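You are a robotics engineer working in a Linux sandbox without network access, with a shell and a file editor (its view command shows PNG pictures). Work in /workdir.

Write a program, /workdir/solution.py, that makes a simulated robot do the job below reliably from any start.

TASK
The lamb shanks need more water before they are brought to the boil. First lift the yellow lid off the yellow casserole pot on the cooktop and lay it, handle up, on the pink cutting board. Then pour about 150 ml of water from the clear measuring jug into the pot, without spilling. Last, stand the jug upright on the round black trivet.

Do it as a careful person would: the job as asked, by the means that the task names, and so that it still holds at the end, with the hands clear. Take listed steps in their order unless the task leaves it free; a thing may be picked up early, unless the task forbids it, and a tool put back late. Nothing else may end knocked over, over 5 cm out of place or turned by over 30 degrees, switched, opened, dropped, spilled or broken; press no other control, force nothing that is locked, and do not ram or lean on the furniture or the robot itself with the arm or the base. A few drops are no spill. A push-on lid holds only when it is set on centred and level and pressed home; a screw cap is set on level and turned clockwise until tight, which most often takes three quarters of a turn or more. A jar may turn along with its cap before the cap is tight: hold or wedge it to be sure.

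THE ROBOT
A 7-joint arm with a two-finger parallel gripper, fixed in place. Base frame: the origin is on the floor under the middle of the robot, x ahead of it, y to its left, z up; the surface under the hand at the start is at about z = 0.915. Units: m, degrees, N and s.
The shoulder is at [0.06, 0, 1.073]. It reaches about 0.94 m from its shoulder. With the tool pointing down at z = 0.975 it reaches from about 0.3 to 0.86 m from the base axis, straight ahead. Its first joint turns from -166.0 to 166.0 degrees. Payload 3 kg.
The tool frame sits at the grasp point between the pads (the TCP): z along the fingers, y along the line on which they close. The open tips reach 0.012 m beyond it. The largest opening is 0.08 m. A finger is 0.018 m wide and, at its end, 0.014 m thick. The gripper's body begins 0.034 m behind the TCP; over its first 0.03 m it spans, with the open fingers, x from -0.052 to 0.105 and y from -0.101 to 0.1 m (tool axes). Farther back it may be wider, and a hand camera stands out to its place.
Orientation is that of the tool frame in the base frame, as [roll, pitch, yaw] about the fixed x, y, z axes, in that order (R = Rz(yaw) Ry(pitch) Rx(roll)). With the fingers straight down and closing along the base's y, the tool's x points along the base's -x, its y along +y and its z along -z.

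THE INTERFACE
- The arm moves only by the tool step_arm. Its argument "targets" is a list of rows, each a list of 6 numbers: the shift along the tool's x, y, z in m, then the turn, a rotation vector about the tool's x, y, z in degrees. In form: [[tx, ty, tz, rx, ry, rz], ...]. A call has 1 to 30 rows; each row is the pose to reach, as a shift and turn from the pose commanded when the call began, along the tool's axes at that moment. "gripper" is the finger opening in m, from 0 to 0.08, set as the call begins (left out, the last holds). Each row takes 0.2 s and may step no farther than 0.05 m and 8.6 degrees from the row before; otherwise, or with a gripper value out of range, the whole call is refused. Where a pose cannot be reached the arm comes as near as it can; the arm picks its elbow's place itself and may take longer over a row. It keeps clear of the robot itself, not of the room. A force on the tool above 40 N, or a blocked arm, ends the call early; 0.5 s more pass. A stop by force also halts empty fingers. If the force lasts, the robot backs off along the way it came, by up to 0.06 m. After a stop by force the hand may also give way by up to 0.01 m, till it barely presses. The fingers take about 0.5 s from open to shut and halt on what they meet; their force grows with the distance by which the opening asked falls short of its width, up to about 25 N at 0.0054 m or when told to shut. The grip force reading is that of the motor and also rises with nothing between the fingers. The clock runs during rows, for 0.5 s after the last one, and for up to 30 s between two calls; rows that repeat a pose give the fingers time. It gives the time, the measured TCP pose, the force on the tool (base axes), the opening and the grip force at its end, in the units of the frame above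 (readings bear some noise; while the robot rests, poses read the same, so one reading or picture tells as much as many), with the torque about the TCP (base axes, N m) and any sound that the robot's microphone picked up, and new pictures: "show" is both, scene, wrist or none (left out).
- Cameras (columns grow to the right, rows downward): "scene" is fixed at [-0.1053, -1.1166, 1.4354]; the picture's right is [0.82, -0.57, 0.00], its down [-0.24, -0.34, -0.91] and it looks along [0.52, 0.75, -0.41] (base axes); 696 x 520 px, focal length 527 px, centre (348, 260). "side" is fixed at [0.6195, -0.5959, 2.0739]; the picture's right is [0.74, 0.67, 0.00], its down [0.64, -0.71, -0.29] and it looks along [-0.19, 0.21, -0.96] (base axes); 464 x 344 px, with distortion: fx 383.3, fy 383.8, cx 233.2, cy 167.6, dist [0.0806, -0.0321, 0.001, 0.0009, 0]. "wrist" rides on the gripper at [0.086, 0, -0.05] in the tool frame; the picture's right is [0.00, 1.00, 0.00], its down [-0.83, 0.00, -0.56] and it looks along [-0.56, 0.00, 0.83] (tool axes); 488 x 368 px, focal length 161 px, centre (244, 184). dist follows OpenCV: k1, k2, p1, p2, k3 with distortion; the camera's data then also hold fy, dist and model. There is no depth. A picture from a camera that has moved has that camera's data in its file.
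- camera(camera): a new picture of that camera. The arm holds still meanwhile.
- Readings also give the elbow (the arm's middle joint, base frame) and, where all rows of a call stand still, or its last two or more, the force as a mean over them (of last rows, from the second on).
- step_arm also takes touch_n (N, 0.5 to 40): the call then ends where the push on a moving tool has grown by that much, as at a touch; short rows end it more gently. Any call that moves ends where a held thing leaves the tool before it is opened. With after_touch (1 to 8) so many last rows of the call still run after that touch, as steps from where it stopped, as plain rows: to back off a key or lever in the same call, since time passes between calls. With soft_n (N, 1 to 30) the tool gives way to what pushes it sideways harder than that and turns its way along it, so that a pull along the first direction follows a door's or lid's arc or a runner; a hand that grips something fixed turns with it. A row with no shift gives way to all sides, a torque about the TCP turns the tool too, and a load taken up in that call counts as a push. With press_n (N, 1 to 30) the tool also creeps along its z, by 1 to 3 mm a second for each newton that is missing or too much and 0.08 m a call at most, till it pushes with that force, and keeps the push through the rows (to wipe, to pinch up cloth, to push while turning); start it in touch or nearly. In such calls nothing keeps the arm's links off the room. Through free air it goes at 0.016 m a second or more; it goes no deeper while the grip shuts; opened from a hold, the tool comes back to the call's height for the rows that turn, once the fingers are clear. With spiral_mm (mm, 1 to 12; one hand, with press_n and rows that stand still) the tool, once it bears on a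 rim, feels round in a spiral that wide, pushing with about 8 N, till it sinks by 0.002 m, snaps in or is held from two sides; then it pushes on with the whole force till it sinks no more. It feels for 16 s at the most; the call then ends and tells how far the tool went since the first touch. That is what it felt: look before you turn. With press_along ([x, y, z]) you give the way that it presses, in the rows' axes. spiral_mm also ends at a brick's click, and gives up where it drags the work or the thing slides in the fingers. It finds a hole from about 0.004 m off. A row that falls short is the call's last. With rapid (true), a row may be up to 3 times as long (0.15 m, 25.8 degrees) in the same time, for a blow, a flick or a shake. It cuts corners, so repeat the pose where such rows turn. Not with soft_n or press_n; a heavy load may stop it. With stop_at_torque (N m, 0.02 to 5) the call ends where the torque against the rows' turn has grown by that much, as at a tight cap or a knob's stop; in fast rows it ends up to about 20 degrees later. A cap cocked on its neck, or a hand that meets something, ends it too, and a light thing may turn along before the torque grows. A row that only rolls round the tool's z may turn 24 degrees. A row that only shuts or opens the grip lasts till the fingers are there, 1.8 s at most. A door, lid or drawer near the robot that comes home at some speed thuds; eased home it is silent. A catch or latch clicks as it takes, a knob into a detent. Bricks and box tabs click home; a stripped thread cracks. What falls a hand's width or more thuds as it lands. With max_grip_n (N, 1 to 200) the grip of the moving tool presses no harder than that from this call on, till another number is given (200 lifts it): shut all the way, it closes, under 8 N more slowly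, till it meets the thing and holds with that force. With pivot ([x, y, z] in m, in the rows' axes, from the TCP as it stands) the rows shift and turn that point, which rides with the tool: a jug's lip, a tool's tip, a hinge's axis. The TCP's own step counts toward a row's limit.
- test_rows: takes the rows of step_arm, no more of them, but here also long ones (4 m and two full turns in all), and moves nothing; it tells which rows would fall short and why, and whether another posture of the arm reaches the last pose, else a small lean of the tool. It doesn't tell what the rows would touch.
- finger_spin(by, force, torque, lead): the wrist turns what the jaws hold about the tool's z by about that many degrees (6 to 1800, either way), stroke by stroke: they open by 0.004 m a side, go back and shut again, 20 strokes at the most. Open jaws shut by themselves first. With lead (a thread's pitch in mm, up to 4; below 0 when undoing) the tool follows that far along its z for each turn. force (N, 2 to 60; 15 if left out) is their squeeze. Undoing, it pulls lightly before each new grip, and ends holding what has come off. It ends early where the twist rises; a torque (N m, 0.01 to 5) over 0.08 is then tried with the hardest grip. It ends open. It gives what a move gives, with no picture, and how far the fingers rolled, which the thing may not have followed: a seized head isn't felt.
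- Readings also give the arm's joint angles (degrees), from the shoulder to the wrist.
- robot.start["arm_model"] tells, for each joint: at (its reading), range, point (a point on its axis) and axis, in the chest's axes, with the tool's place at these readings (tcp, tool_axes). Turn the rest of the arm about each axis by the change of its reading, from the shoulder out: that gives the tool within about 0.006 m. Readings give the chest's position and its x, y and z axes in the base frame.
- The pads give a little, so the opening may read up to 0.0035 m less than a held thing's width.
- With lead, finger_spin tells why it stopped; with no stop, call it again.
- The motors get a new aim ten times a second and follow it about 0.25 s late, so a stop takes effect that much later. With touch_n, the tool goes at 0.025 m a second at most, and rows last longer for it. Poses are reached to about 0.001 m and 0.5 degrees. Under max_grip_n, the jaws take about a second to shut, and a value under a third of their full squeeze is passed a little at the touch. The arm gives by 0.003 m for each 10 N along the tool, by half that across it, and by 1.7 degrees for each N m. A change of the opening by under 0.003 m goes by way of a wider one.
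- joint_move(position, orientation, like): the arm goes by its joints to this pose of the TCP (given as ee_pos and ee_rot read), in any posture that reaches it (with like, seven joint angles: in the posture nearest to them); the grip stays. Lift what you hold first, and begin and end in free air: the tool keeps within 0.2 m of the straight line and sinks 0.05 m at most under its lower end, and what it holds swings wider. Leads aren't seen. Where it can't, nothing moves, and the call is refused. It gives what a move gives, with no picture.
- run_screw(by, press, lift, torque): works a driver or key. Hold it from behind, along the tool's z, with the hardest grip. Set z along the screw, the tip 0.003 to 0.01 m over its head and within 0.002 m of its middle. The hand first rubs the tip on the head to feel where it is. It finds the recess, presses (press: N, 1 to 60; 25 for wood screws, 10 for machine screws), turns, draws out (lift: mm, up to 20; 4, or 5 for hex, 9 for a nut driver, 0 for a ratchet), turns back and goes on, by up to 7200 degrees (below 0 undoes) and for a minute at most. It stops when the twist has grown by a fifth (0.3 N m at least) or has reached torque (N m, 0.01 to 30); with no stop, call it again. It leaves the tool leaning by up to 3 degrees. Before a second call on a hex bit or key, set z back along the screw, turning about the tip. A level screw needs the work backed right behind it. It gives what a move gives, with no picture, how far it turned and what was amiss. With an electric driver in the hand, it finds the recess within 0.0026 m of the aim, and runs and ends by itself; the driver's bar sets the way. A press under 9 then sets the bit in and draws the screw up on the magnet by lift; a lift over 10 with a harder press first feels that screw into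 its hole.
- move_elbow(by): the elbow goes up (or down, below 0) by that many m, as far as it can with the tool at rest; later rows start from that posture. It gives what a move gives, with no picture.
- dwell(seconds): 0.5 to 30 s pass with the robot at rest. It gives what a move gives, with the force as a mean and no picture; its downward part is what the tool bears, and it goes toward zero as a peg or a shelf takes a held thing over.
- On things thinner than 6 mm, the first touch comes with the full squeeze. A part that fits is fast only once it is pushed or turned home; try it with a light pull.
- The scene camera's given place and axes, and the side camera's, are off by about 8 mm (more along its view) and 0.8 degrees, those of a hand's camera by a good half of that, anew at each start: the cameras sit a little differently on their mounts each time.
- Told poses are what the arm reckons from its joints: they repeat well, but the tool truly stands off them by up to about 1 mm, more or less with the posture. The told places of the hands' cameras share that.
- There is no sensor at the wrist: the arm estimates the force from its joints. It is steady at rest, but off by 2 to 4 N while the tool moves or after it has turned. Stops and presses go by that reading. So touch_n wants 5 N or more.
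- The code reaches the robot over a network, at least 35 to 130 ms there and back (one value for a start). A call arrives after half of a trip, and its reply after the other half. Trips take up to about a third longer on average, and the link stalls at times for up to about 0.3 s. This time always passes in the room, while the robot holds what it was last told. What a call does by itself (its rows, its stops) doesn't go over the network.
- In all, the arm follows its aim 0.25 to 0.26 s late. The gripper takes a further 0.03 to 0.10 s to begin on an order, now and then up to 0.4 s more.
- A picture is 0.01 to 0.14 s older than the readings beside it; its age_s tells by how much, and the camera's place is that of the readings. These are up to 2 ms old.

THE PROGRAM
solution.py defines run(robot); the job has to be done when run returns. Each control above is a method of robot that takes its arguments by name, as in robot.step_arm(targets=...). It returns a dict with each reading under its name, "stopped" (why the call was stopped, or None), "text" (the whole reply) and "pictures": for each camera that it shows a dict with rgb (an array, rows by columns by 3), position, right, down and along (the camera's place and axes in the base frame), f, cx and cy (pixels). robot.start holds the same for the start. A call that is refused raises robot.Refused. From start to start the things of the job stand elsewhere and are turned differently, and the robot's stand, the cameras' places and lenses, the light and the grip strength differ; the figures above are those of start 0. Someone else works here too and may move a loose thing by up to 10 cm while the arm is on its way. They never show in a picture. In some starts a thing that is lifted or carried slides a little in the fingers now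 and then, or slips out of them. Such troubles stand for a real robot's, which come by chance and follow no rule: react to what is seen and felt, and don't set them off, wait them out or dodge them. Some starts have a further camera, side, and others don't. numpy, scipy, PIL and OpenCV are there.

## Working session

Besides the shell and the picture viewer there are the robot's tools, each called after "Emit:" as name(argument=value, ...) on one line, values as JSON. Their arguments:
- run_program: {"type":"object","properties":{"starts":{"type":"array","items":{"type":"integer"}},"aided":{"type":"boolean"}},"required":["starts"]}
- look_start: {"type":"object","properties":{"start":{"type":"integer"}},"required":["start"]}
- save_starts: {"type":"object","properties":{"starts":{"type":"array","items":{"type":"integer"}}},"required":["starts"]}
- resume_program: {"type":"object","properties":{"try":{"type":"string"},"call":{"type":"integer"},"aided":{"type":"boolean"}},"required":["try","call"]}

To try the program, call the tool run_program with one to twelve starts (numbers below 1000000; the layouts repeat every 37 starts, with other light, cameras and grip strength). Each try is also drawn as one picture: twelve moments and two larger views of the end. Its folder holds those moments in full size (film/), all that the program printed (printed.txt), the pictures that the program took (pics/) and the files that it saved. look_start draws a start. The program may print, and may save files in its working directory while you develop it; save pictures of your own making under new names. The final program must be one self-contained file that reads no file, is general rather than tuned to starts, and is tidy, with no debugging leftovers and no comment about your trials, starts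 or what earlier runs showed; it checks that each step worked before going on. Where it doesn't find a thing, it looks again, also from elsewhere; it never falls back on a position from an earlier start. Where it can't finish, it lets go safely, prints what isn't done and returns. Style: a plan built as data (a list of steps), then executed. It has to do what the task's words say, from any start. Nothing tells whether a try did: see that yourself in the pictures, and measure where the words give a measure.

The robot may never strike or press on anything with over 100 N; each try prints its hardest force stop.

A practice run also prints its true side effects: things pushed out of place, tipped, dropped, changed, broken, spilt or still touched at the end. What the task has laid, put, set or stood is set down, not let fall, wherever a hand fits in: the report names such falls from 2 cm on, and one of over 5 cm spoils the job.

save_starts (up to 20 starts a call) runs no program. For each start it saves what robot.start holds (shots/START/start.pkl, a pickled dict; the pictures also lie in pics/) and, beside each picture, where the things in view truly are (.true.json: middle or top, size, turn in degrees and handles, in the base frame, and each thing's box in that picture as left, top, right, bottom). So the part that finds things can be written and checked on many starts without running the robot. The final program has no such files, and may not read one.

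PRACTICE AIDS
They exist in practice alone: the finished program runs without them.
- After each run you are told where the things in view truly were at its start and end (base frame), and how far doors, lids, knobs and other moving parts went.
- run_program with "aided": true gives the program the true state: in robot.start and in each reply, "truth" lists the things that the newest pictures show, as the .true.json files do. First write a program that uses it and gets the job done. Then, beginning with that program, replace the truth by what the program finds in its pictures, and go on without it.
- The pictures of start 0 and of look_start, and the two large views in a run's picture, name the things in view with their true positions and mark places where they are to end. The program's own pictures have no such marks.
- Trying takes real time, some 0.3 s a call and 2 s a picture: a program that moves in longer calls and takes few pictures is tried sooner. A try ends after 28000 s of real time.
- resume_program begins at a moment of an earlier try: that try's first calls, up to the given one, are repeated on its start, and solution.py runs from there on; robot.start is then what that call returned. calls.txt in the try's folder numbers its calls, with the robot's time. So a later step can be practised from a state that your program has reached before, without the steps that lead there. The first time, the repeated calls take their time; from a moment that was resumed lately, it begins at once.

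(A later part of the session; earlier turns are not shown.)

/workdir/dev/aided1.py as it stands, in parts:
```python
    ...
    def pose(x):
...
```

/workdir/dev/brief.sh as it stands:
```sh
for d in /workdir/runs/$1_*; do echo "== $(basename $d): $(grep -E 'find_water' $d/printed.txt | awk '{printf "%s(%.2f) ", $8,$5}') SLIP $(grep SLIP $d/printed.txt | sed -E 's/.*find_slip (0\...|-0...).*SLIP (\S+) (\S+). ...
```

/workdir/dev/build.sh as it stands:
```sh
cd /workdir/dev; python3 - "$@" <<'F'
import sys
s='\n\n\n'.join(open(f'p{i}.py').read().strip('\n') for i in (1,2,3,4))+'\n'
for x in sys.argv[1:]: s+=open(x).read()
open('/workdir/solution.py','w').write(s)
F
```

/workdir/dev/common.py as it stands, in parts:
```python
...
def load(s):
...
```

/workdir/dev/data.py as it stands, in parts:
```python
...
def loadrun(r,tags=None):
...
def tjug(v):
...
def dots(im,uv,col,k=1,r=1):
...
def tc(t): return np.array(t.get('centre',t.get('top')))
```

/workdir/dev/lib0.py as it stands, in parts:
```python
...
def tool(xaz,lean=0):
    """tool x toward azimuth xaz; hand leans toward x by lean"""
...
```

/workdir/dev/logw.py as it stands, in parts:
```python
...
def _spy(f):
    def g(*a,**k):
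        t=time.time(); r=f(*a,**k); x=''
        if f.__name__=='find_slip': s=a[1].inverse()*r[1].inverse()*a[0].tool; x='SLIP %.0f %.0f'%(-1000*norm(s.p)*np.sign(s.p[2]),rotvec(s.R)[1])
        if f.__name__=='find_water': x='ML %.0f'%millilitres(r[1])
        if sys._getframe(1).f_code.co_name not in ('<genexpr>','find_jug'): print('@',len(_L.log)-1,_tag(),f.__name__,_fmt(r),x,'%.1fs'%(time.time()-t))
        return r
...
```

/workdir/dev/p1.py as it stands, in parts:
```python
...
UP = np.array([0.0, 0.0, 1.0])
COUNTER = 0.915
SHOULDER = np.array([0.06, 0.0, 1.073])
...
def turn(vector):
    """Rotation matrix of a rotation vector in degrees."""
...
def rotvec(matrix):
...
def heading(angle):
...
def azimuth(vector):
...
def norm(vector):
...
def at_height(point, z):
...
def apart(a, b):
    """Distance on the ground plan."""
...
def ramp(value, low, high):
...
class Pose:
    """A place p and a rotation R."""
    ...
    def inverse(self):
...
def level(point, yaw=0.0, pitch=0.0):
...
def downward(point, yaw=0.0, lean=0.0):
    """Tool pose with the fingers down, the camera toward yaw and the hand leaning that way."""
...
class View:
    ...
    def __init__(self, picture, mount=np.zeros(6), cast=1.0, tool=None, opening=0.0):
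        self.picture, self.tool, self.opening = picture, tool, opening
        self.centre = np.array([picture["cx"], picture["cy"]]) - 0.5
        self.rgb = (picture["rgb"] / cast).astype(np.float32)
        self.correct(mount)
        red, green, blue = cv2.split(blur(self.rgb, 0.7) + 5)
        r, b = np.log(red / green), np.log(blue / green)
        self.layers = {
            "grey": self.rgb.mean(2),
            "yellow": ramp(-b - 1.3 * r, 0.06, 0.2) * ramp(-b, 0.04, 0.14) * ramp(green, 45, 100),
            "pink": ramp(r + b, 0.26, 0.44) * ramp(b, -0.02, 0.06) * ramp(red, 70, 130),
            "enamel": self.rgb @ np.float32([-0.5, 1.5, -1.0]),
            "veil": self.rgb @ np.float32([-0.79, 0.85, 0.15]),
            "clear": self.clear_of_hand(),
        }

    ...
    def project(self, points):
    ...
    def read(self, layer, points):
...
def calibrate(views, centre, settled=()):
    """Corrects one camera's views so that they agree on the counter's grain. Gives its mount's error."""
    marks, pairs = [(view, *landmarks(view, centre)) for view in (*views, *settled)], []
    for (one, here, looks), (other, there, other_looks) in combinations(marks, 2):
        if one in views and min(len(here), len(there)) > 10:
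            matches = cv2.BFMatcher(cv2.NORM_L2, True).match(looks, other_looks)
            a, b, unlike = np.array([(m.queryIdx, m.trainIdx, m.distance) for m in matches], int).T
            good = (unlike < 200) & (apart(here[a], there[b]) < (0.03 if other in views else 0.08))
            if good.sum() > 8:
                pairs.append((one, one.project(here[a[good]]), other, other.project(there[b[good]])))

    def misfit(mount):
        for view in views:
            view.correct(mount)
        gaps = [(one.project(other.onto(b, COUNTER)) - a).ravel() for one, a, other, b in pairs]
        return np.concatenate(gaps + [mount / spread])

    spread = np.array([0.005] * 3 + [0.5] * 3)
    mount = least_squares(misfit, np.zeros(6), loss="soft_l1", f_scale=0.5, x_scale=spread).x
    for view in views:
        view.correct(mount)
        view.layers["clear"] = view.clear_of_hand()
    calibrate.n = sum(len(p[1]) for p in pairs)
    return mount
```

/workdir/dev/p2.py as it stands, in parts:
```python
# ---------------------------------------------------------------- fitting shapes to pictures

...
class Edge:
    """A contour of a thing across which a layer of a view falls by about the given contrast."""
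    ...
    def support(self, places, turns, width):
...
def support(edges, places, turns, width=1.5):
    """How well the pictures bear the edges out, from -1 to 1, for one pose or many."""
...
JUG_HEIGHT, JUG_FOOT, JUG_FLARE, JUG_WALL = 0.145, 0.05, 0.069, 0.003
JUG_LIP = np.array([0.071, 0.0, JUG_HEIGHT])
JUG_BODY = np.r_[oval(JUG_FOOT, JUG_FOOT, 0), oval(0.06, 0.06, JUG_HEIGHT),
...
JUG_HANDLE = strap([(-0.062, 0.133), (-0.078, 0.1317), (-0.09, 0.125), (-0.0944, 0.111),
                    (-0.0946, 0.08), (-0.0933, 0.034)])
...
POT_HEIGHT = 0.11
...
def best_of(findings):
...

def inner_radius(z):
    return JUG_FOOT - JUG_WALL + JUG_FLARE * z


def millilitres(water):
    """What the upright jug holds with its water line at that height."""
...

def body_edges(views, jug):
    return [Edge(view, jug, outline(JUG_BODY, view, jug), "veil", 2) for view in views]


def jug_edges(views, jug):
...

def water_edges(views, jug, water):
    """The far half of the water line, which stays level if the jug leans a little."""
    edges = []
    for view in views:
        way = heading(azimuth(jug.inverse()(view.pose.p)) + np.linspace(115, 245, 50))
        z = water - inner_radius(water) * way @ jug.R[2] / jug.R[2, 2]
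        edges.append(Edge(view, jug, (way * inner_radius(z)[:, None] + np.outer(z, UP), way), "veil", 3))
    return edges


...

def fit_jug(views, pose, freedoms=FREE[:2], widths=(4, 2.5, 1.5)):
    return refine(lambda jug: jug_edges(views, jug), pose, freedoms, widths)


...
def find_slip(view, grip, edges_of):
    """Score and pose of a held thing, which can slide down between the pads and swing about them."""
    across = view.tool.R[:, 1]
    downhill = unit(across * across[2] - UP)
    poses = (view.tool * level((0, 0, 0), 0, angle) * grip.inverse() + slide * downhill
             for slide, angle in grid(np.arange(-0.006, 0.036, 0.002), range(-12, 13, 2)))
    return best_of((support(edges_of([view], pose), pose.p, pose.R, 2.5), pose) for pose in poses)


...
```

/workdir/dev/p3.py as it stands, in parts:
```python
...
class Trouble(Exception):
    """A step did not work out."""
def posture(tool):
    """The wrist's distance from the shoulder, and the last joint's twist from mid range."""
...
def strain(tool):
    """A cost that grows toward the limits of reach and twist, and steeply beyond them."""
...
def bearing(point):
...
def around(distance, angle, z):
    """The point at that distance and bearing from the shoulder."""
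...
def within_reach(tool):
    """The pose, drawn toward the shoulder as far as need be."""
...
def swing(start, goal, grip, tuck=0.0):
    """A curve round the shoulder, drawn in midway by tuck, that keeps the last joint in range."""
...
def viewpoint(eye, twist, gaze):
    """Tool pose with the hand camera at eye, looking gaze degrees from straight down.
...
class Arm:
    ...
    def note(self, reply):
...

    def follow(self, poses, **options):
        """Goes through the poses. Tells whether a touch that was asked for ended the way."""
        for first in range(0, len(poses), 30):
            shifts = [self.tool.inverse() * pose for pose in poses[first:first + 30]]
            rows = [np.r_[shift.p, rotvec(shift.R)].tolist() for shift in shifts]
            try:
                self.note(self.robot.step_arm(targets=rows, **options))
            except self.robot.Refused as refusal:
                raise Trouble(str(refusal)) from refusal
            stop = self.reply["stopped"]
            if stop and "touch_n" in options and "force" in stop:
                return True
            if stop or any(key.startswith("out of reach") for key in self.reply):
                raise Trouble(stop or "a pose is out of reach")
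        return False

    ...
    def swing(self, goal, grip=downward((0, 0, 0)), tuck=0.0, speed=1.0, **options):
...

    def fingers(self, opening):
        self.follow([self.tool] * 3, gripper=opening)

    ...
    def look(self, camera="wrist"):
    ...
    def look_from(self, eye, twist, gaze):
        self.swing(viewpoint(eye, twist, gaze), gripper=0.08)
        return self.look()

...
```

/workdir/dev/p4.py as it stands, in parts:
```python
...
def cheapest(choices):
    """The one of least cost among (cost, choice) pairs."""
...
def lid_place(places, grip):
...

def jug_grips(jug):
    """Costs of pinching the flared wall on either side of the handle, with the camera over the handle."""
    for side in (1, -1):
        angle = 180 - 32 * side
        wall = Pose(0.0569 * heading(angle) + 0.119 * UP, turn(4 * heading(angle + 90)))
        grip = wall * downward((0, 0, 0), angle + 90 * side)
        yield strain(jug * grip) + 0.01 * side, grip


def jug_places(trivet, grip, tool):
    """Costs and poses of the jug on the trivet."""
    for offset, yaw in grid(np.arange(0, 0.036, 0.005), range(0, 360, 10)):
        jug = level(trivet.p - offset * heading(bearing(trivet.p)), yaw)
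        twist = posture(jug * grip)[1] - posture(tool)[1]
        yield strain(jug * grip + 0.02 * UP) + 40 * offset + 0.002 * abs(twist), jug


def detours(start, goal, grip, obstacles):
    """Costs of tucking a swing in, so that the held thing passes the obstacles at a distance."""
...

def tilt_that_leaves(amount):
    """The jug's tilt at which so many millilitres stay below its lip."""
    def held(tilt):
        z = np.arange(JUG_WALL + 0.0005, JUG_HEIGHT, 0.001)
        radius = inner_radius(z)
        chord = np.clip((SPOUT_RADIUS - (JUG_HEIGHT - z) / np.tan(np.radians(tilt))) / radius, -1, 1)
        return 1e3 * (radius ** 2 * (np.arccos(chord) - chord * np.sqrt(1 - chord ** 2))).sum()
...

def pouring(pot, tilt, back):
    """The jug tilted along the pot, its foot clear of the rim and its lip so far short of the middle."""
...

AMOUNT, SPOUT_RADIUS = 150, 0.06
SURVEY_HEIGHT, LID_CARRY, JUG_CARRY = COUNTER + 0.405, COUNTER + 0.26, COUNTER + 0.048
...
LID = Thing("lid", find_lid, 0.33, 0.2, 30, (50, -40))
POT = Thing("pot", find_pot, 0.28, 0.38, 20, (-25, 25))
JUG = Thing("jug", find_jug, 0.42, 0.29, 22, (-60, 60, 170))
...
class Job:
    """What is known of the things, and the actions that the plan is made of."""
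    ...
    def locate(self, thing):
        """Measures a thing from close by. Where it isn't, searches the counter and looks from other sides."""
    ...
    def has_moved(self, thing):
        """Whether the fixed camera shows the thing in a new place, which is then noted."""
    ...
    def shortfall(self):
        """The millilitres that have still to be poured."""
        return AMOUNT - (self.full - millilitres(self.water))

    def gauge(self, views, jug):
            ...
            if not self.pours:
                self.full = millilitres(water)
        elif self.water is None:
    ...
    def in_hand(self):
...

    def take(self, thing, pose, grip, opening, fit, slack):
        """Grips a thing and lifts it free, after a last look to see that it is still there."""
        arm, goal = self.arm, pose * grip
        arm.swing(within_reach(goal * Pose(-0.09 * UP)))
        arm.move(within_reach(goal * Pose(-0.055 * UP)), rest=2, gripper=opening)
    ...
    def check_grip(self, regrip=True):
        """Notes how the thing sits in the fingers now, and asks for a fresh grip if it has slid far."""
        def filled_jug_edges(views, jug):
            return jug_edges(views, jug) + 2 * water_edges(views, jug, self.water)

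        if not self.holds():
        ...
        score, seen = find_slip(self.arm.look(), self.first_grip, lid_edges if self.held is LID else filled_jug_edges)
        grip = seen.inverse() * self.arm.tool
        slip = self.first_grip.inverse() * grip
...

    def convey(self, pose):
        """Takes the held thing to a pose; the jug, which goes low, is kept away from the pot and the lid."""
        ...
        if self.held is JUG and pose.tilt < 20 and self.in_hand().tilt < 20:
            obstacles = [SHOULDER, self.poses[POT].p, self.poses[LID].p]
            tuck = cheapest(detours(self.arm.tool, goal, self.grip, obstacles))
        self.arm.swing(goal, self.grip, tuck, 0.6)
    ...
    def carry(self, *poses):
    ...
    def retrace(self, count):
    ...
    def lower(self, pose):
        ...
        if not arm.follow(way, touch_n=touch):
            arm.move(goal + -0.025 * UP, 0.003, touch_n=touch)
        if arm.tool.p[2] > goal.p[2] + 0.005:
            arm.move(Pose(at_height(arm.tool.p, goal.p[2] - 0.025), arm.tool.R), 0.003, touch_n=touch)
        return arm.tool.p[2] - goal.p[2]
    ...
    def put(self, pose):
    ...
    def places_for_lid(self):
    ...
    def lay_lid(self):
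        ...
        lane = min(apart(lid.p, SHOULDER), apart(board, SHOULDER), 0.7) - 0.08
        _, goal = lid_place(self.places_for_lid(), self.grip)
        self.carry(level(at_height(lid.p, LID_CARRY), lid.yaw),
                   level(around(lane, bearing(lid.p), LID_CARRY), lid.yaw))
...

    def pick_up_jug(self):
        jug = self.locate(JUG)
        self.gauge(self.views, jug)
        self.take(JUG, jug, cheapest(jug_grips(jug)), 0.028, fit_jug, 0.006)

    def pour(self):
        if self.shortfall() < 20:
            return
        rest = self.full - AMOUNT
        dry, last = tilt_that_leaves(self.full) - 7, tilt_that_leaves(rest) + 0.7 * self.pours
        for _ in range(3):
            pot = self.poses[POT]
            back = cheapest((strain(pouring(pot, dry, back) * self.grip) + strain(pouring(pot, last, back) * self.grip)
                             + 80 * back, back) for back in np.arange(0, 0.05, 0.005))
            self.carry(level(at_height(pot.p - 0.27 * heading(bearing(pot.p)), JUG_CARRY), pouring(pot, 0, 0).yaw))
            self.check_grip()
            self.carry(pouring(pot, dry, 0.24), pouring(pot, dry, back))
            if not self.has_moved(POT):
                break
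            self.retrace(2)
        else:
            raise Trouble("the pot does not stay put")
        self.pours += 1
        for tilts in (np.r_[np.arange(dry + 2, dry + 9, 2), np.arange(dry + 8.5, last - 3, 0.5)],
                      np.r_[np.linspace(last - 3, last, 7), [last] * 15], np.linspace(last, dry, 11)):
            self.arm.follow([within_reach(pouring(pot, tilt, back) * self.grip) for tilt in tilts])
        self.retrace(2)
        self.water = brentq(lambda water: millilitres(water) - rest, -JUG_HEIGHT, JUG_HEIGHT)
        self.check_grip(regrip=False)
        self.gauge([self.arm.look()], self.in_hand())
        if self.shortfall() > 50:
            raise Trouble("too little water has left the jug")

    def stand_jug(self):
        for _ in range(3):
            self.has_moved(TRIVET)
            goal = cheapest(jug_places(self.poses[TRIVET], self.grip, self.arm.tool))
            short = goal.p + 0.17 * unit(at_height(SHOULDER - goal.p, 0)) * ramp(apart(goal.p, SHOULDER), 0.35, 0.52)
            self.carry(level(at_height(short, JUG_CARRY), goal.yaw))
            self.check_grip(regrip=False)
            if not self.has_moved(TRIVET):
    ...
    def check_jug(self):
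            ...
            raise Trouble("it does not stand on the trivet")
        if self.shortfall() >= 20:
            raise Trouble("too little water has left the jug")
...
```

```bash
cd /workdir/dev; python3 - <<'E'
def sub(s,a,b):
    assert s.count(a)==1,(s.count(a),a); return s.replace(a,b)
def cut(s,a,b,new):
    i=s.index(a); j=s.index(b,i); return s[:i]+new+s[j:]
s=open('p1.py').read()
s=sub(s,'''            "clear": self''','''            "aqua": self.rgb @ np.float32([-1.0, 0.85, 0.15]),
            "clear": self''')
s=sub(s,"    calibrate.n = sum(len(p[1]) for p in pairs)\n","")
open('p1.py','w').write(s)
s=open('p2.py').read()
s=cut(s,'def inner_radius(','def body_edges','')
s=cut(s,'def water_edges(','def fit_jug(','''def water_edges(views, jug, millilitres):
    """The far half of the water line, which stays level if the jug leans a little."""
    height = JUG_FLOOR + millilitres / (1e6 * np.pi * JUG_BORE ** 2)
    radius, edges = JUG_FOOT - JUG_WALL + JUG_FLARE * height, []
    for view in views:
        way = heading(azimuth(jug.inverse()(view.pose.p)) + np.linspace(100, 260, 60))
        line = radius * way + np.outer(height - radius * way @ jug.R[2] / jug.R[2, 2], UP)
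        edges.append(Edge(view, jug, (line, way), "aqua", 3))
    return edges


def find_water(views, jug):
    """Score and millilitres of the water in the jug."""
    return best_of((support(water_edges(views, jug, amount), jug.p, jug.R), amount) for amount in range(0, 800, 3))


''')
s=sub(s,'JUG_LIP =','JUG_BORE, JUG_FLOOR, JUG_SPOUT = 0.052, 0.0099, 0.06\nJUG_LIP =')
s=sub(s,'np.arange(-0.006, 0.036, 0.002)','np.arange(-0.006, 0.041, 0.002)')
open('p2.py','w').write(s)
s=open('p4.py').read()
s=cut(s,'def tilt_that_leaves(','def pouring(','''def tilt_that_leaves(millilitres):
    """The jug's tilt at which that much water stays below its spout."""
    def held(tilt):
        depth = np.arange(0.0005, JUG_HEIGHT - JUG_FLOOR, 0.001)
        chord = np.clip((JUG_SPOUT - depth / np.tan(np.radians(tilt))) / JUG_BORE, -1, 1)
        return 1e3 * JUG_BORE ** 2 * (np.arccos(chord) - chord * np.sqrt(1 - chord ** 2)).sum()

    return brentq(lambda tilt: held(tilt) - max(millilitres, 5), 1, 90)


''')
s=sub(s,'AMOUNT, SPOUT_RADIUS = 150, 0.06','AMOUNT, TOLERANCE = 150, 22')
open('p4.py','w').write(s)
E
cat > ed.py <<'E'
class Ed:
    def __init__(s,f): s.f='/workdir/dev/'+f; s.s=open(s.f).read()
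    def sub(s,a,b):
        assert s.s.count(a)==1,(s.s.count(a),a); s.s=s.s.replace(a,b); open(s.f,'w').write(s.s); return s
    def cut(s,a,b,new):
        i=s.s.index(a); j=s.s.index(b,i+1); s.s=s.s[:i]+new+s.s[j:]; open(s.f,'w').write(s.s); return s
E
cat > t23.py <<'E'
import data
from data import *
from common import load
def old(a):
    def held(tilt):
        z=np.arange(.0035,.145,.001); r=.047+.069*z; c=np.clip((.06-(.145-z)/np.tan(np.radians(tilt)))/r,-1,1); return 1e3*(r*r*(np.arccos(c)-c*np.sqrt(1-c*c))).sum()
    return brentq(lambda t:held(t)-a,1,90)
print('cmd tilt/true rest',[(round(old(a),1),t) for a,t in ((161,143),(145,135),(162,145),(144,138),(156,140))])
for sp in (.06,.058,.056,.055): data.JUG_SPOUT=sp; print(sp,[round(tilt_that_leaves(a),1) for a in (300,150,140,70)])
seen=set()
for s in range(37):
    d,T=load(s); p=T['casserole pot']; pot=level(at_height(tc(p),COUNTER),p['yaw']); key=tuple(np.round(pot.p,2))
    if key in seen: continue
    seen.add(key); g=list(jug_grips(pot))[1][1]
    print(s,'%.2f/%.0f rel %.0f'%(apart(pot.p,SHOULDER),bearing(pot.p),(pot.yaw-bearing(pot.p))%180+180),*['%.3f/%.0f'%posture(pouring(pot,t,b)*g) for t,b in ((55,0),(70,0),(55,.24))],'%.0f'%posture(level(at_height(pot.p-.27*heading(bearing(pot.p)),JUG_CARRY),pouring(pot,0,0).yaw)*g)[1])
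E
python3 t23.py
```

```text
cmd tilt/true rest [(69.6, 143), (70.6, 135), (69.6, 145), (70.7, 138), (69.9, 140)]
0.06 [61.2, 69.8, 70.5, 75.9]
0.058 [62.3, 71.0, 71.7, 77.1]
0.056 [63.4, 72.2, 72.9, 78.3]
0.055 [64.0, 72.8, 73.5, 78.9]
0 0.62/-11 rel 266 0.551/150 0.533/153 0.351/141 154
1 0.67/-10 rel 265 0.594/150 0.576/154 0.387/143 154
2 0.81/28 rel 227 0.691/124 0.648/134 0.467/120 118
3 0.70/60 rel 240 0.595/134 0.557/142 0.381/128 130
8 0.61/-6 rel 261 0.538/147 0.515/151 0.339/138 149
9 0.63/-15 rel 270 0.568/153 0.554/155 0.367/144 159
14 0.73/82 rel 263 0.645/150 0.626/154 0.432/144 154
15 0.66/-6 rel 261 0.582/147 0.560/152 0.376/140 150
20 0.76/62 rel 238 0.652/133 0.613/141 0.432/128 128
28 0.72/90 rel 255 0.628/145 0.602/150 0.414/139 145
30 0.83/65 rel 235 0.711/132 0.672/141 0.487/128 127
```

```bash
cd /workdir/dev; sed -i 's/list(jug_grips(pot))\[1\]\[1\]/list(jug_grips(pot))[0][1]/' t23.py; python3 t23.py | tail -11
```

```text
0 0.62/-11 rel 266 0.622/-93 0.605/-90 0.414/-100 -88
1 0.67/-10 rel 265 0.666/-92 0.649/-89 0.453/-98 -88
2 0.81/28 rel 227 0.744/-115 0.702/-106 0.520/-118 -122
3 0.70/60 rel 240 0.659/-107 0.624/-99 0.442/-111 -110
8 0.61/-6 rel 261 0.609/-95 0.588/-91 0.401/-102 -92
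9 0.63/-15 rel 270 0.639/-90 0.626/-88 0.429/-97 -84
14 0.73/82 rel 263 0.717/-92 0.700/-89 0.500/-97 -89
15 0.66/-6 rel 261 0.654/-95 0.633/-91 0.441/-100 -92
20 0.76/62 rel 238 0.714/-108 0.678/-100 0.493/-111 -112
28 0.72/90 rel 255 0.699/-97 0.675/-92 0.481/-102 -96
30 0.83/65 rel 235 0.772/-109 0.735/-100 0.547/-112 -114
```

```bash
cd /workdir/dev; python3 - <<'E'
from ed import Ed
Ed('p2.py').sub('0.052, 0.0099, 0.06','0.052, 0.0099, 0.061')
e=Ed('p3.py')
e.sub('''    def fingers(self''','''    def unwind(self, limit):
        """Undoes, high above the counter, a twist of the first and third joints against each other."""
        joints, side = self.reply["joint angles"], bearing(self.tool.p)
        if abs(joints[2]) > limit:
            twist = np.clip(posture(self.tool)[1], -90, 90)
            self.swing(downward(around(0.47, side, COUNTER + 0.34), side + 225 + twist))
            like = [float(side), 0, 0, *self.reply["joint angles"][3:]]
            self.call("joint_move", position=self.reply["ee_pos"], orientation=self.reply["ee_rot"], like=like)

    def fingers(self''')
e.sub('''            try:
                self.note(self.robot.step_arm(targets=rows, **options))
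            except self.robot.Refused as refusal:
                raise Trouble(str(refusal)) from refusal
''','''            self.call("step_arm", targets=rows, **options)
''')
e.sub('''    def follow(self''','''    def call(self, control, **arguments):
        try:
            self.note(getattr(self.robot, control)(**arguments))
        except self.robot.Refused as refusal:
            raise Trouble(str(refusal)) from refusal

    def follow(self''')
e.sub('''        self.swing(viewpoint(eye, twist, gaze), gripper=0.08)''','''        self.unwind(110)
        self.swing(viewpoint(eye, twist, gaze), gripper=0.08)''')
e=Ed('p4.py')
e.cut('def jug_grips(','def jug_places(','''def wall_grip(side):
    """A pinch of the jug's flared wall on one side of the handle, with the camera over the handle."""
    angle = 180 - 32 * side
    wall = Pose(0.0568 * heading(angle) + 0.117 * UP, turn(4 * heading(angle + 90)))
    return wall * downward((0, 0, 0), angle + 90 * side)


# Only the first of these keeps the wrist well inside its range while the jug is tilted.
POURING_GRIP, TURNING_GRIP = wall_grip(1), wall_grip(-1)


def jug_turns(jug, obstacles):
    """Costs of turning the jug on the spot so that both grips suit it and its handle stands free."""
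    for angle in range(-170, 181, 10):
        turned = jug * level((0, 0, 0), angle)
        crowding = sum(ramp(apart(turned(JUG_HANDLE[-1]), point), 0.22, 0.12) for point in obstacles)
        yield strain(turned * POURING_GRIP) + strain(turned * TURNING_GRIP) + 2 * crowding + 0.002 * abs(angle), turned


''')
e.cut('def pouring(','# ------','''def pouring(pot, tilt, back=0.0):
    """The jug tilted along the pot, its foot above the rim and its lip so far short of the middle."""
    side = bearing(pot.p)
    yaw = side + 180 + np.clip((pot.yaw - side) % 180, 45, 90) - 10 * ramp(apart(pot.p, SHOULDER), 0.72, 0.82)
    height = POT_HEIGHT + 0.025 + JUG_HEIGHT * np.cos(np.radians(tilt + 8))
    return level(pot.p - back * heading(side) + height * UP, yaw, tilt) * Pose(-JUG_LIP)


''')
e.sub('millilitres(self.water))','self.water)').sub('self.full = millilitres(water)','self.full = water')
e.sub('''        arm.swing(within_reach(goal * Pose(-0.09 * UP)))''','''        arm.unwind(30)
        arm.swing(within_reach(goal * Pose(-0.09 * UP)))''')
e.cut('''        grip = seen.inverse() * self.arm.tool''','''    def convey''','''        if score < 0.3:
            seen = self.arm.tool * self.first_grip.inverse() + (-0.03 if self.held is JUG else 0) * UP
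        slip = (seen * self.first_grip).inverse() * self.arm.tool
        extent = max(norm(slip.p) / 0.011, norm(rotvec(slip.R)) / 5)
        self.grip = self.first_grip * slip if extent > 0.6 else self.first_grip
        if extent > 1 and regrip and self.regrips[self.held] < 4:
            self.regrips[self.held] += 1
            raise Trouble(f"the {self.held.name} has slid in the fingers")

''')
e.sub('''        """Notes how the thing sits in the fingers now, and asks for a fresh grip if it has slid far."""''','''        """Notes how the thing sits in the fingers now, and asks for a fresh grip if it has slid far.

        A jug whose outline fits nowhere is taken to hang by the fingertips.
        """''')
e.sub('''            obstacles = [SHOULDER, self.poses[POT].p, self.poses[LID].p]
            tuck = cheapest(detours(self.arm.tool, goal, self.grip, obstacles))''','''            tuck = cheapest(detours(self.arm.tool, goal, self.grip, self.obstacles()))''')
e.sub('''    def take(self''','''    def obstacles(self):
        return SHOULDER, self.poses[POT].p, self.poses[LID].p

    def take(self''')
e.sub('goal + -0.025 * UP','goal + -0.04 * UP').sub('goal.p[2] - 0.025','goal.p[2] - 0.04')
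e.cut('    def pick_up_jug(','    def stand_jug','''    def pick_up_jug(self):
        jug = self.locate(JUG)
        if strain(jug * POURING_GRIP) > 0.7 + strain(jug * TURNING_GRIP):
            self.take(JUG, jug, TURNING_GRIP, 0.028, fit_jug, 0.006)
            turned = cheapest(jug_turns(jug, self.obstacles()))
            self.carry(turned + 0.04 * UP)
            self.put(turned)
            jug = self.locate(JUG)
        self.gauge(self.views, jug)
        self.take(JUG, jug, POURING_GRIP, 0.028, fit_jug, 0.006)

    def bring_over_pot(self, tilt):
        """Stops in front of the pot, where the jug can be stood if need be, then tilts it and moves in."""
        for _ in range(3):
            pot = self.poses[POT]
            stop = level(pot.p - 0.27 * heading(bearing(pot.p)), pouring(pot, 0).yaw)
            self.carry(level(at_height(stop.p, JUG_CARRY), stop.yaw))
            self.trail = [stop]
            self.check_grip()
            self.carry(pouring(pot, tilt, 0.24), pouring(pot, tilt))
            if not self.has_moved(POT):
                return pot
            self.retrace(2)
        raise Trouble("the pot does not stay put")

    def pour(self):
        if self.shortfall() < TOLERANCE:
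            return
        first, last = tilt_that_leaves(self.full), tilt_that_leaves(self.full - AMOUNT) + 0.6 * self.pours
        pot = self.bring_over_pot(first - 6)
        tilts = np.r_[np.arange(first - 4, first, 2), np.arange(first, last, 0.5), [last] * 15,
                      np.linspace(last, first - 6, 9)]
        way = [within_reach(pouring(pot, tilt) * self.grip) for tilt in tilts]
        if apart((way[2] * self.grip.inverse())(JUG_LIP), pot.p) > 0.06:
            raise Trouble("the pot is out of reach")
        self.pours, self.water = self.pours + 1, self.full - AMOUNT
        self.arm.follow(way)
        self.retrace(2)
        self.check_grip()
        self.gauge([self.arm.look()], self.in_hand())
        if self.shortfall() > 2 * TOLERANCE:
            raise Trouble("too little water has left the jug")

''')
e.sub('self.shortfall() >= 20','self.shortfall() >= TOLERANCE')
e.sub('''        _, goal = lid_place(self.places_for_lid(), self.grip)
        self.carry(level(at_height(lid.p''','''        self.carry(level(at_height(lid.p''')
Ed('logw.py').sub("millilitres(r[1])","r[1]")
E
cat > force.py <<'E'


_cg=Job.check_grip
def check_grip(self,regrip=True):
    _cg(self,regrip)
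    import sys
    k=(sys._getframe(1).f_code.co_name,self.held.name)
    if k in _FORCE: _FORCE.remove(k); raise Trouble('FORCED regrip')
_FORCE=[('take','lid'),('bring_over_pot','jug'),('pour','jug')]
Job.check_grip=check_grip
E
sh build.sh force.py logw.py
```

```text
(no output)
```

Emit:
run_program(starts=[7,16,21,30], aided=true)

```text
start 7: the program ran to its end; ended at 576 s after 302 calls; force stops 0; side effects: none; picture: runs/016_start7/film.png
truly, at the start (base frame, m): casserole lid middle [0.45, 0.579, 1.06], turned -74.0 degrees; pink cutting board middle [0.782, 0.443, 0.922], turned 140.0 degrees; measuring jug middle [0.576, 0.128, 0.987], turned 45.0 degrees; casserole pot middle [0.415, 0.604, 0.97], turned -60.0 degrees; trivet top [0.637, -0.152, 0.933], turned 20.0 degrees; onion wedge middle [0.364, 0.554, 0.969], turned 89.0 degrees
truly, at the end (base frame, m): casserole lid middle [0.756, 0.411, 0.966], turned -148.0 degrees; pink cutting board middle [0.782, 0.443, 0.922], turned 140.0 degrees; measuring jug middle [0.65, -0.14, 1.005], turned 52.0 degrees; casserole pot middle [0.415, 0.604, 0.97], turned -60.0 degrees; trivet top [0.637, -0.152, 0.933], turned 20.0 degrees; trivet middle [0.637, -0.152, 0.924], turned 20.0 degrees; mushroom gills middle [0.803, 0.029, 0.958], turned -25.0 degrees; mushroom gills middle [0.809, 0.017, 0.958], turned -25.0 degrees; mushroom gills middle [0.808, 0.048, 0.958], turned -25.0 degrees; mushroom gills middle [0.828, 0.007, 0.958], turned -25.0 degrees; mushroom stem middle [0.834, 0.035, 0.969], turned -25.0 degrees; mushroom gills middle [0.819, 0.063, 0.958], turned -25.0 degrees; mushroom gills middle [0.844, 0.004, 0.958], turned -25.0 degrees; portobello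 mushroom middle [0.834, 0.035, 0.951], turned -25.0 degrees
truly, parts that move: top kitchen unit drawer slides from 0 (shut) to 635 (open) mm: 0 at the start, 0 to 0 on the way, 0 at the end; front right burner knob turns from 0 (shut) to 190 (open) degrees: 0 at the start, 0 to 0 on the way, 0 at the end; back right burner knob turns from 0 (shut) to 190 (open) degrees: 0 at the start, 0 to 0 on the way, 0 at the end; oven dial turns from 0 (shut) to 240 (open) degrees: 0 at the start, 0 to 0 on the way, 0 at the end

start 16: the program ran to its end; ended at 302 s after 155 calls; force stops 0; side effects: none; picture: runs/016_start16/film.png
truly, at the start (base frame, m): casserole lid middle [0.678, -0.159, 1.06], turned -119.0 degrees; pink cutting board middle [0.769, -0.554, 0.922], turned 170.0 degrees; measuring jug middle [0.363, -0.33, 0.987], turned -112.0 degrees; casserole pot middle [0.671, -0.117, 0.97], turned -105.0 degrees; trivet top [0.318, -0.794, 0.933], turned 154.0 degrees
truly, at the end (base frame, m): casserole lid middle [0.742, -0.569, 0.966], turned -51.0 degrees; pink cutting board middle [0.769, -0.554, 0.922], turned 170.0 degrees; measuring jug middle [0.303, -0.781, 1.005], turned 142.0 degrees; casserole pot middle [0.671, -0.117, 0.97], turned -105.0 degrees; trivet top [0.318, -0.794, 0.933], turned 154.0 degrees
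truly, parts that move: front right burner knob turns from 0 (shut) to 190 (open) degrees: 0 at the start, 0 to 0 on the way, 0 at the end; back right burner knob turns from 0 (shut) to 190 (open) degrees: 0 at the start, 0 to 0 on the way, 0 at the end; top kitchen unit drawer slides from 0 (shut) to 635 (open) mm: 0 at the start, 0 to 0 on the way, 0 at the end; oven dial turns from 0 (shut) to 240 (open) degrees: 0 at the start, 0 to 0 on the way, 0 at the end

start 21: the program ran to its end; ended at 307 s after 161 calls; force stops 0; side effects: none; picture: runs/016_start21/film.png
truly, at the start (base frame, m): casserole lid middle [0.678, -0.159, 1.06], turned -119.0 degrees; pink cutting board middle [0.716, -0.516, 0.922], turned -73.0 degrees; measuring jug middle [0.479, -0.492, 0.987], turned 68.0 degrees; casserole pot middle [0.671, -0.117, 0.97], turned -105.0 degrees; trivet top [0.281, -0.796, 0.933], turned 160.0 degrees
truly, at the end (base frame, m): casserole lid middle [0.755, -0.503, 0.966], turned 176.0 degrees; pink cutting board middle [0.716, -0.516, 0.922], turned -73.0 degrees; measuring jug middle [0.271, -0.783, 1.005], turned 132.0 degrees; casserole pot middle [0.671, -0.117, 0.97], turned -105.0 degrees; trivet top [0.281, -0.796, 0.933], turned 160.0 degrees
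truly, parts that move: front right burner knob turns from 0 (shut) to 190 (open) degrees: 0 at the start, 0 to 0 on the way, 0 at the end; back right burner knob turns from 0 (shut) to 190 (open) degrees: 0 at the start, 0 to 0 on the way, 0 at the end; oven dial turns from 0 (shut) to 240 (open) degrees: 0 at the start, 0 to 0 on the way, 0 at the end; top kitchen unit drawer slides from 0 (shut) to 635 (open) mm: 0 at the start, 0 to 0 on the way, 0 at the end

start 30: the program ran to its end; ended at 396 s after 211 calls; force stops 0; side effects: none; picture: runs/016_start30/film.png
truly, at the start (base frame, m): casserole lid middle [0.45, 0.721, 1.06], turned -74.0 degrees; pink cutting board middle [0.74, 0.403, 0.922], turned -160.0 degrees; measuring jug middle [0.333, 0.366, 0.987], turned 91.0 degrees; casserole pot middle [0.415, 0.746, 0.97], turned -60.0 degrees; trivet top [0.557, 0.038, 0.933], turned 131.0 degrees
truly, at the end (base frame, m): casserole lid middle [0.713, 0.416, 0.966], turned -121.0 degrees; pink cutting board middle [0.74, 0.403, 0.922], turned -160.0 degrees; measuring jug middle [0.566, 0.048, 1.005], turned 51.0 degrees; casserole pot middle [0.415, 0.746, 0.97], turned -60.0 degrees; trivet top [0.557, 0.038, 0.933], turned 131.0 degrees; trivet middle [0.557, 0.038, 0.924], turned 131.0 degrees; mushroom gills middle [0.803, 0.171, 0.958], turned -25.0 degrees; mushroom gills middle [0.809, 0.159, 0.958], turned -25.0 degrees; mushroom gills middle [0.808, 0.189, 0.958], turned -25.0 degrees; mushroom gills middle [0.828, 0.148, 0.958], turned -25.0 degrees; mushroom stem middle [0.834, 0.177, 0.969], turned -25.0 degrees; mushroom gills middle [0.819, 0.205, 0.958], turned -25.0 degrees; mushroom gills middle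 [0.844, 0.146, 0.958], turned -25.0 degrees
truly, parts that move: front right burner knob turns from 0 (shut) to 190 (open) degrees: 0 at the start, 0 to 0 on the way, 0 at the end; back right burner knob turns from 0 (shut) to 190 (open) degrees: 0 at the start, 0 to 0 on the way, 0 at the end; top kitchen unit drawer slides from 0 (shut) to 635 (open) mm: 0 at the start, 0 to 0 on the way, 0 at the end; oven dial turns from 0 (shut) to 240 (open) degrees: 0 at the start, 0 to 0 on the way, 0 at the end
```

```bash
cd /workdir/dev; sh brief.sh 016; python3 hand.py 016 | grep -E 'start|CHANGE'; grep -h unwind ../runs/016*/printed.txt | cut -c1-180 | head -12
```

```text
== 016_start16: 312(0.46) 306(0.41) 150(0.40) 156(0.39)  SLIP 0.48:2,-0 0.48:-0,0 0.39:2,0 0.48:-0,-2 0.46:-2,2 0.45:-2,2 0.45:-2,2 0.43:-0,-0 0.46:-0,-0 0.55:2,0 
Could not lift the lid off the pot: FORCED regrip
Could not pour the water into the pot: FORCED regrip
Could not pour the water into the pot: FORCED regrip
Poured about 150 ml.
== 016_start21: 297(0.54) 291(0.34) 171(0.36) 114(0.25) 126(0.36)  SLIP 0.12:-2,4 0.19:4,-4 0.21:4,-4 0.57:2,-0 0.47:2,0 0.47:-0,-0 0.49:-0,0 0.46:0,0 0.42:2,-0 0.40:2,-2 0.42:2,0 0.43:2,0 
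Could not lift the lid off the pot: FORCED regrip
Could not pour the water into the pot: FORCED regrip
Could not pour the water into the pot: FORCED regrip
Poured about 165 ml.
== 016_start30: 294(0.54) 315(0.38) 321(0.35) 306(0.38) 165(0.36) 168(0.37) 156(0.44)  SLIP 0.17:-0,0 0.17:-0,0 0.13:4,-4 0.40:0,0 0.48:-0,-0 0.30:-2,-2 0.47:18,-2 0.12:-4,-10 0.45:2,0 0.43:2,-0 0.44:2,2 0.28:14,-0 0.44:2,0 0.50:0,-2 
Could not lift the lid off the pot: FORCED regrip
Could not pour the water into the pot: FORCED regrip
Could not pour the water into the pot: the jug has slid in the fingers
Could not pick up the jug: the jug has slid in the fingers
Could not pour the water into the pot: FORCED regrip
Could not pick up the jug: the jug has slid in the fingers
Poured about 150 ml.
== 016_start7: 300(0.55) 306(0.54) 300(0.55) 306(0.55) 303(0.55) 300(0.41) 159(0.37) 162(0.47)  SLIP 0.24:-2,2 0.24:2,-4 0.25:4,-4 0.28:2,0 0.27:2,0 0.28:6,2 0.27:4,0 0.28:4,-0 0.54:-0,0 0.55:0,-0 0.56:-0,-0 0.52:-0,-0 0.51:-0,0 0.51:6,0 
Could not lift the lid off the pot: FORCED regrip
Could not pick up the jug: the jug has slid in the fingers
Could not pick up the jug: the jug has slid in the fingers
Could not pick up the jug: the jug has slid in the fingers
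Could not pick up the jug: the jug has slid in the fingers
Could not pour the water into the pot: FORCED regrip
Could not pour the water into the pot: FORCED regrip
Poured about 138 ml.
016_start7
016_start16
016_start21
016_start30
```

```bash
cd /workdir/dev; python3 hand.py 016_start7 016_start30 | grep -v MOVED | grep -v lid; grep -E 'find_jug|find_water' ../runs/016_start21/printed.txt | cut -c1-110; cat > t21.py <<'E'
from data import *
ims=[]
V=loadrun('016_start21',['pick_up_jug.locate','check_jug.locate'])
for v in V[-6:]:
    j=tjug(v); im=cv2.resize(v.picture['rgb'],None,fx=4,fy=4,interpolation=cv2.INTER_CUBIC)
    for e in water_edges([v],j,143): dots(im,v.project(j(e.points[::6])),(255,0,0),4)
    u=(4*v.project(j.p+.03*UP)).astype(int); ims.append(np.pad(im,((200,200),(200,200),(0,0)))[u[1]+78:u[1]+322,u[0]+78:u[0]+322])
top=np.hstack(ims); ims=[]
for v in loadrun('016_start7',['pick_up_jug.check_grip'])[:1]+loadrun('016_start30',['pick_up_jug.check_grip'])[1:3]:
    im=v.picture['rgb'].copy(); j=v.tool*(POURING_GRIP if v.tool.inverse()(v.K['jug']['centre'])[1]<0 else TURNING_GRIP).inverse()
    for e in jug_edges([v],j)+water_edges([v],j,300): dots(im,v.project(j(e.points[::2])),(255,0,0))
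    ims.append(im)
cv2.imwrite('/tmp/m.png',np.vstack([top,np.hstack(ims)])[...,::-1])
E
python3 t21.py
```

```text
016_start7
  82 pick_up_jug.check_grip 140.0 h [51. 27. 37.] c [  7. -40.  49.] tilt 1 w 0.0031 
  121 pick_up_jug.check_grip 215.3 h [52. 26. 36.] c [  6. -40.  48.] tilt 0 w 0.0027 
  158 pick_up_jug.check_grip 287.7 h [49. 27. 36.] c [  6. -39.  48.] tilt 0 w 0.0031 
  197 pick_up_jug.check_grip 366.1 h [50. 26. 35.] c [  6. -40.  48.] tilt 0 w 0.0031 
  234 pick_up_jug.check_grip 438.1 h [51. 26. 36.] c [  7. -40.  48.] tilt 0 w 0.0027 
  256 pick_up_jug.check_grip 482.6 h [51. 26. 38.] c [  7. -41.  49.] tilt 1 w 0.0027 
  285 pick_up_jug.check_grip 545.6 h [51. 26. 36.] c [  6. -40.  48.] tilt 0 w 0.0027 
016_start30
  84 pick_up_jug.check_grip 146.8 h [50. 26. 37.] c [  6. -40.  49.] tilt 0 w 0.003 
  105 pick_up_jug.check_grip 187.6 h [52. 27. 54.] c [  6. -39.  66.] tilt 0 w 0.0029 
  126 pick_up_jug.check_grip 227.8 h [51. 35. 68.] c [  6. -29.  88.] tilt 9 w 0.0034 
  146 pick_up_jug.check_grip 264.0 h [50. 26. 37.] c [  6. -40.  49.] tilt 1 w 0.0029 
  175 pick_up_jug.check_grip 327.7 h [51. 27. 50.] c [  6. -40.  61.] tilt 0 w 0.0029 
  194 pick_up_jug.check_grip 364.9 h [49. 27. 37.] c [  5. -40.  48.] tilt 1 w 0.0031 
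@ 17 survey.search find_jug 0.6838 [ 0.473  -0.5051  0.9171] y-112.0 t0.0  2.0s
@ 76 pick_up_jug.locate find_jug 0.5729 [ 0.4732 -0.5053  0.9172] y-112.0 t0.0  0.4s
@ 76 pick_up_jug.gauge find_water 0.5391 297 ML 297 0.1s
@ 96 pick_up_jug.locate find_jug 0.6734 [ 0.4092 -0.0653  0.9164] y-103.7 t0.0  0.5s
@ 96 pick_up_jug.gauge find_water 0.3429 291 ML 291 0.1s
@ 126 pick_up_jug.locate find_jug 0.6767 [ 0.4098 -0.0648  0.9157] y-103.7 t0.0  0.5s
@ 126 pick_up_jug.gauge find_water 0.3591 171 ML 171 0.2s
@ 144 pour.gauge find_water 0.2476 114 ML 114 0.0s
@ 160 check_jug.locate find_jug 0.6089 [ 0.2796 -0.7946  0.9347] y-48.5 t0.0  0.4s
@ 160 check_jug.gauge find_water 0.3611 126 ML 126 0.1s
```

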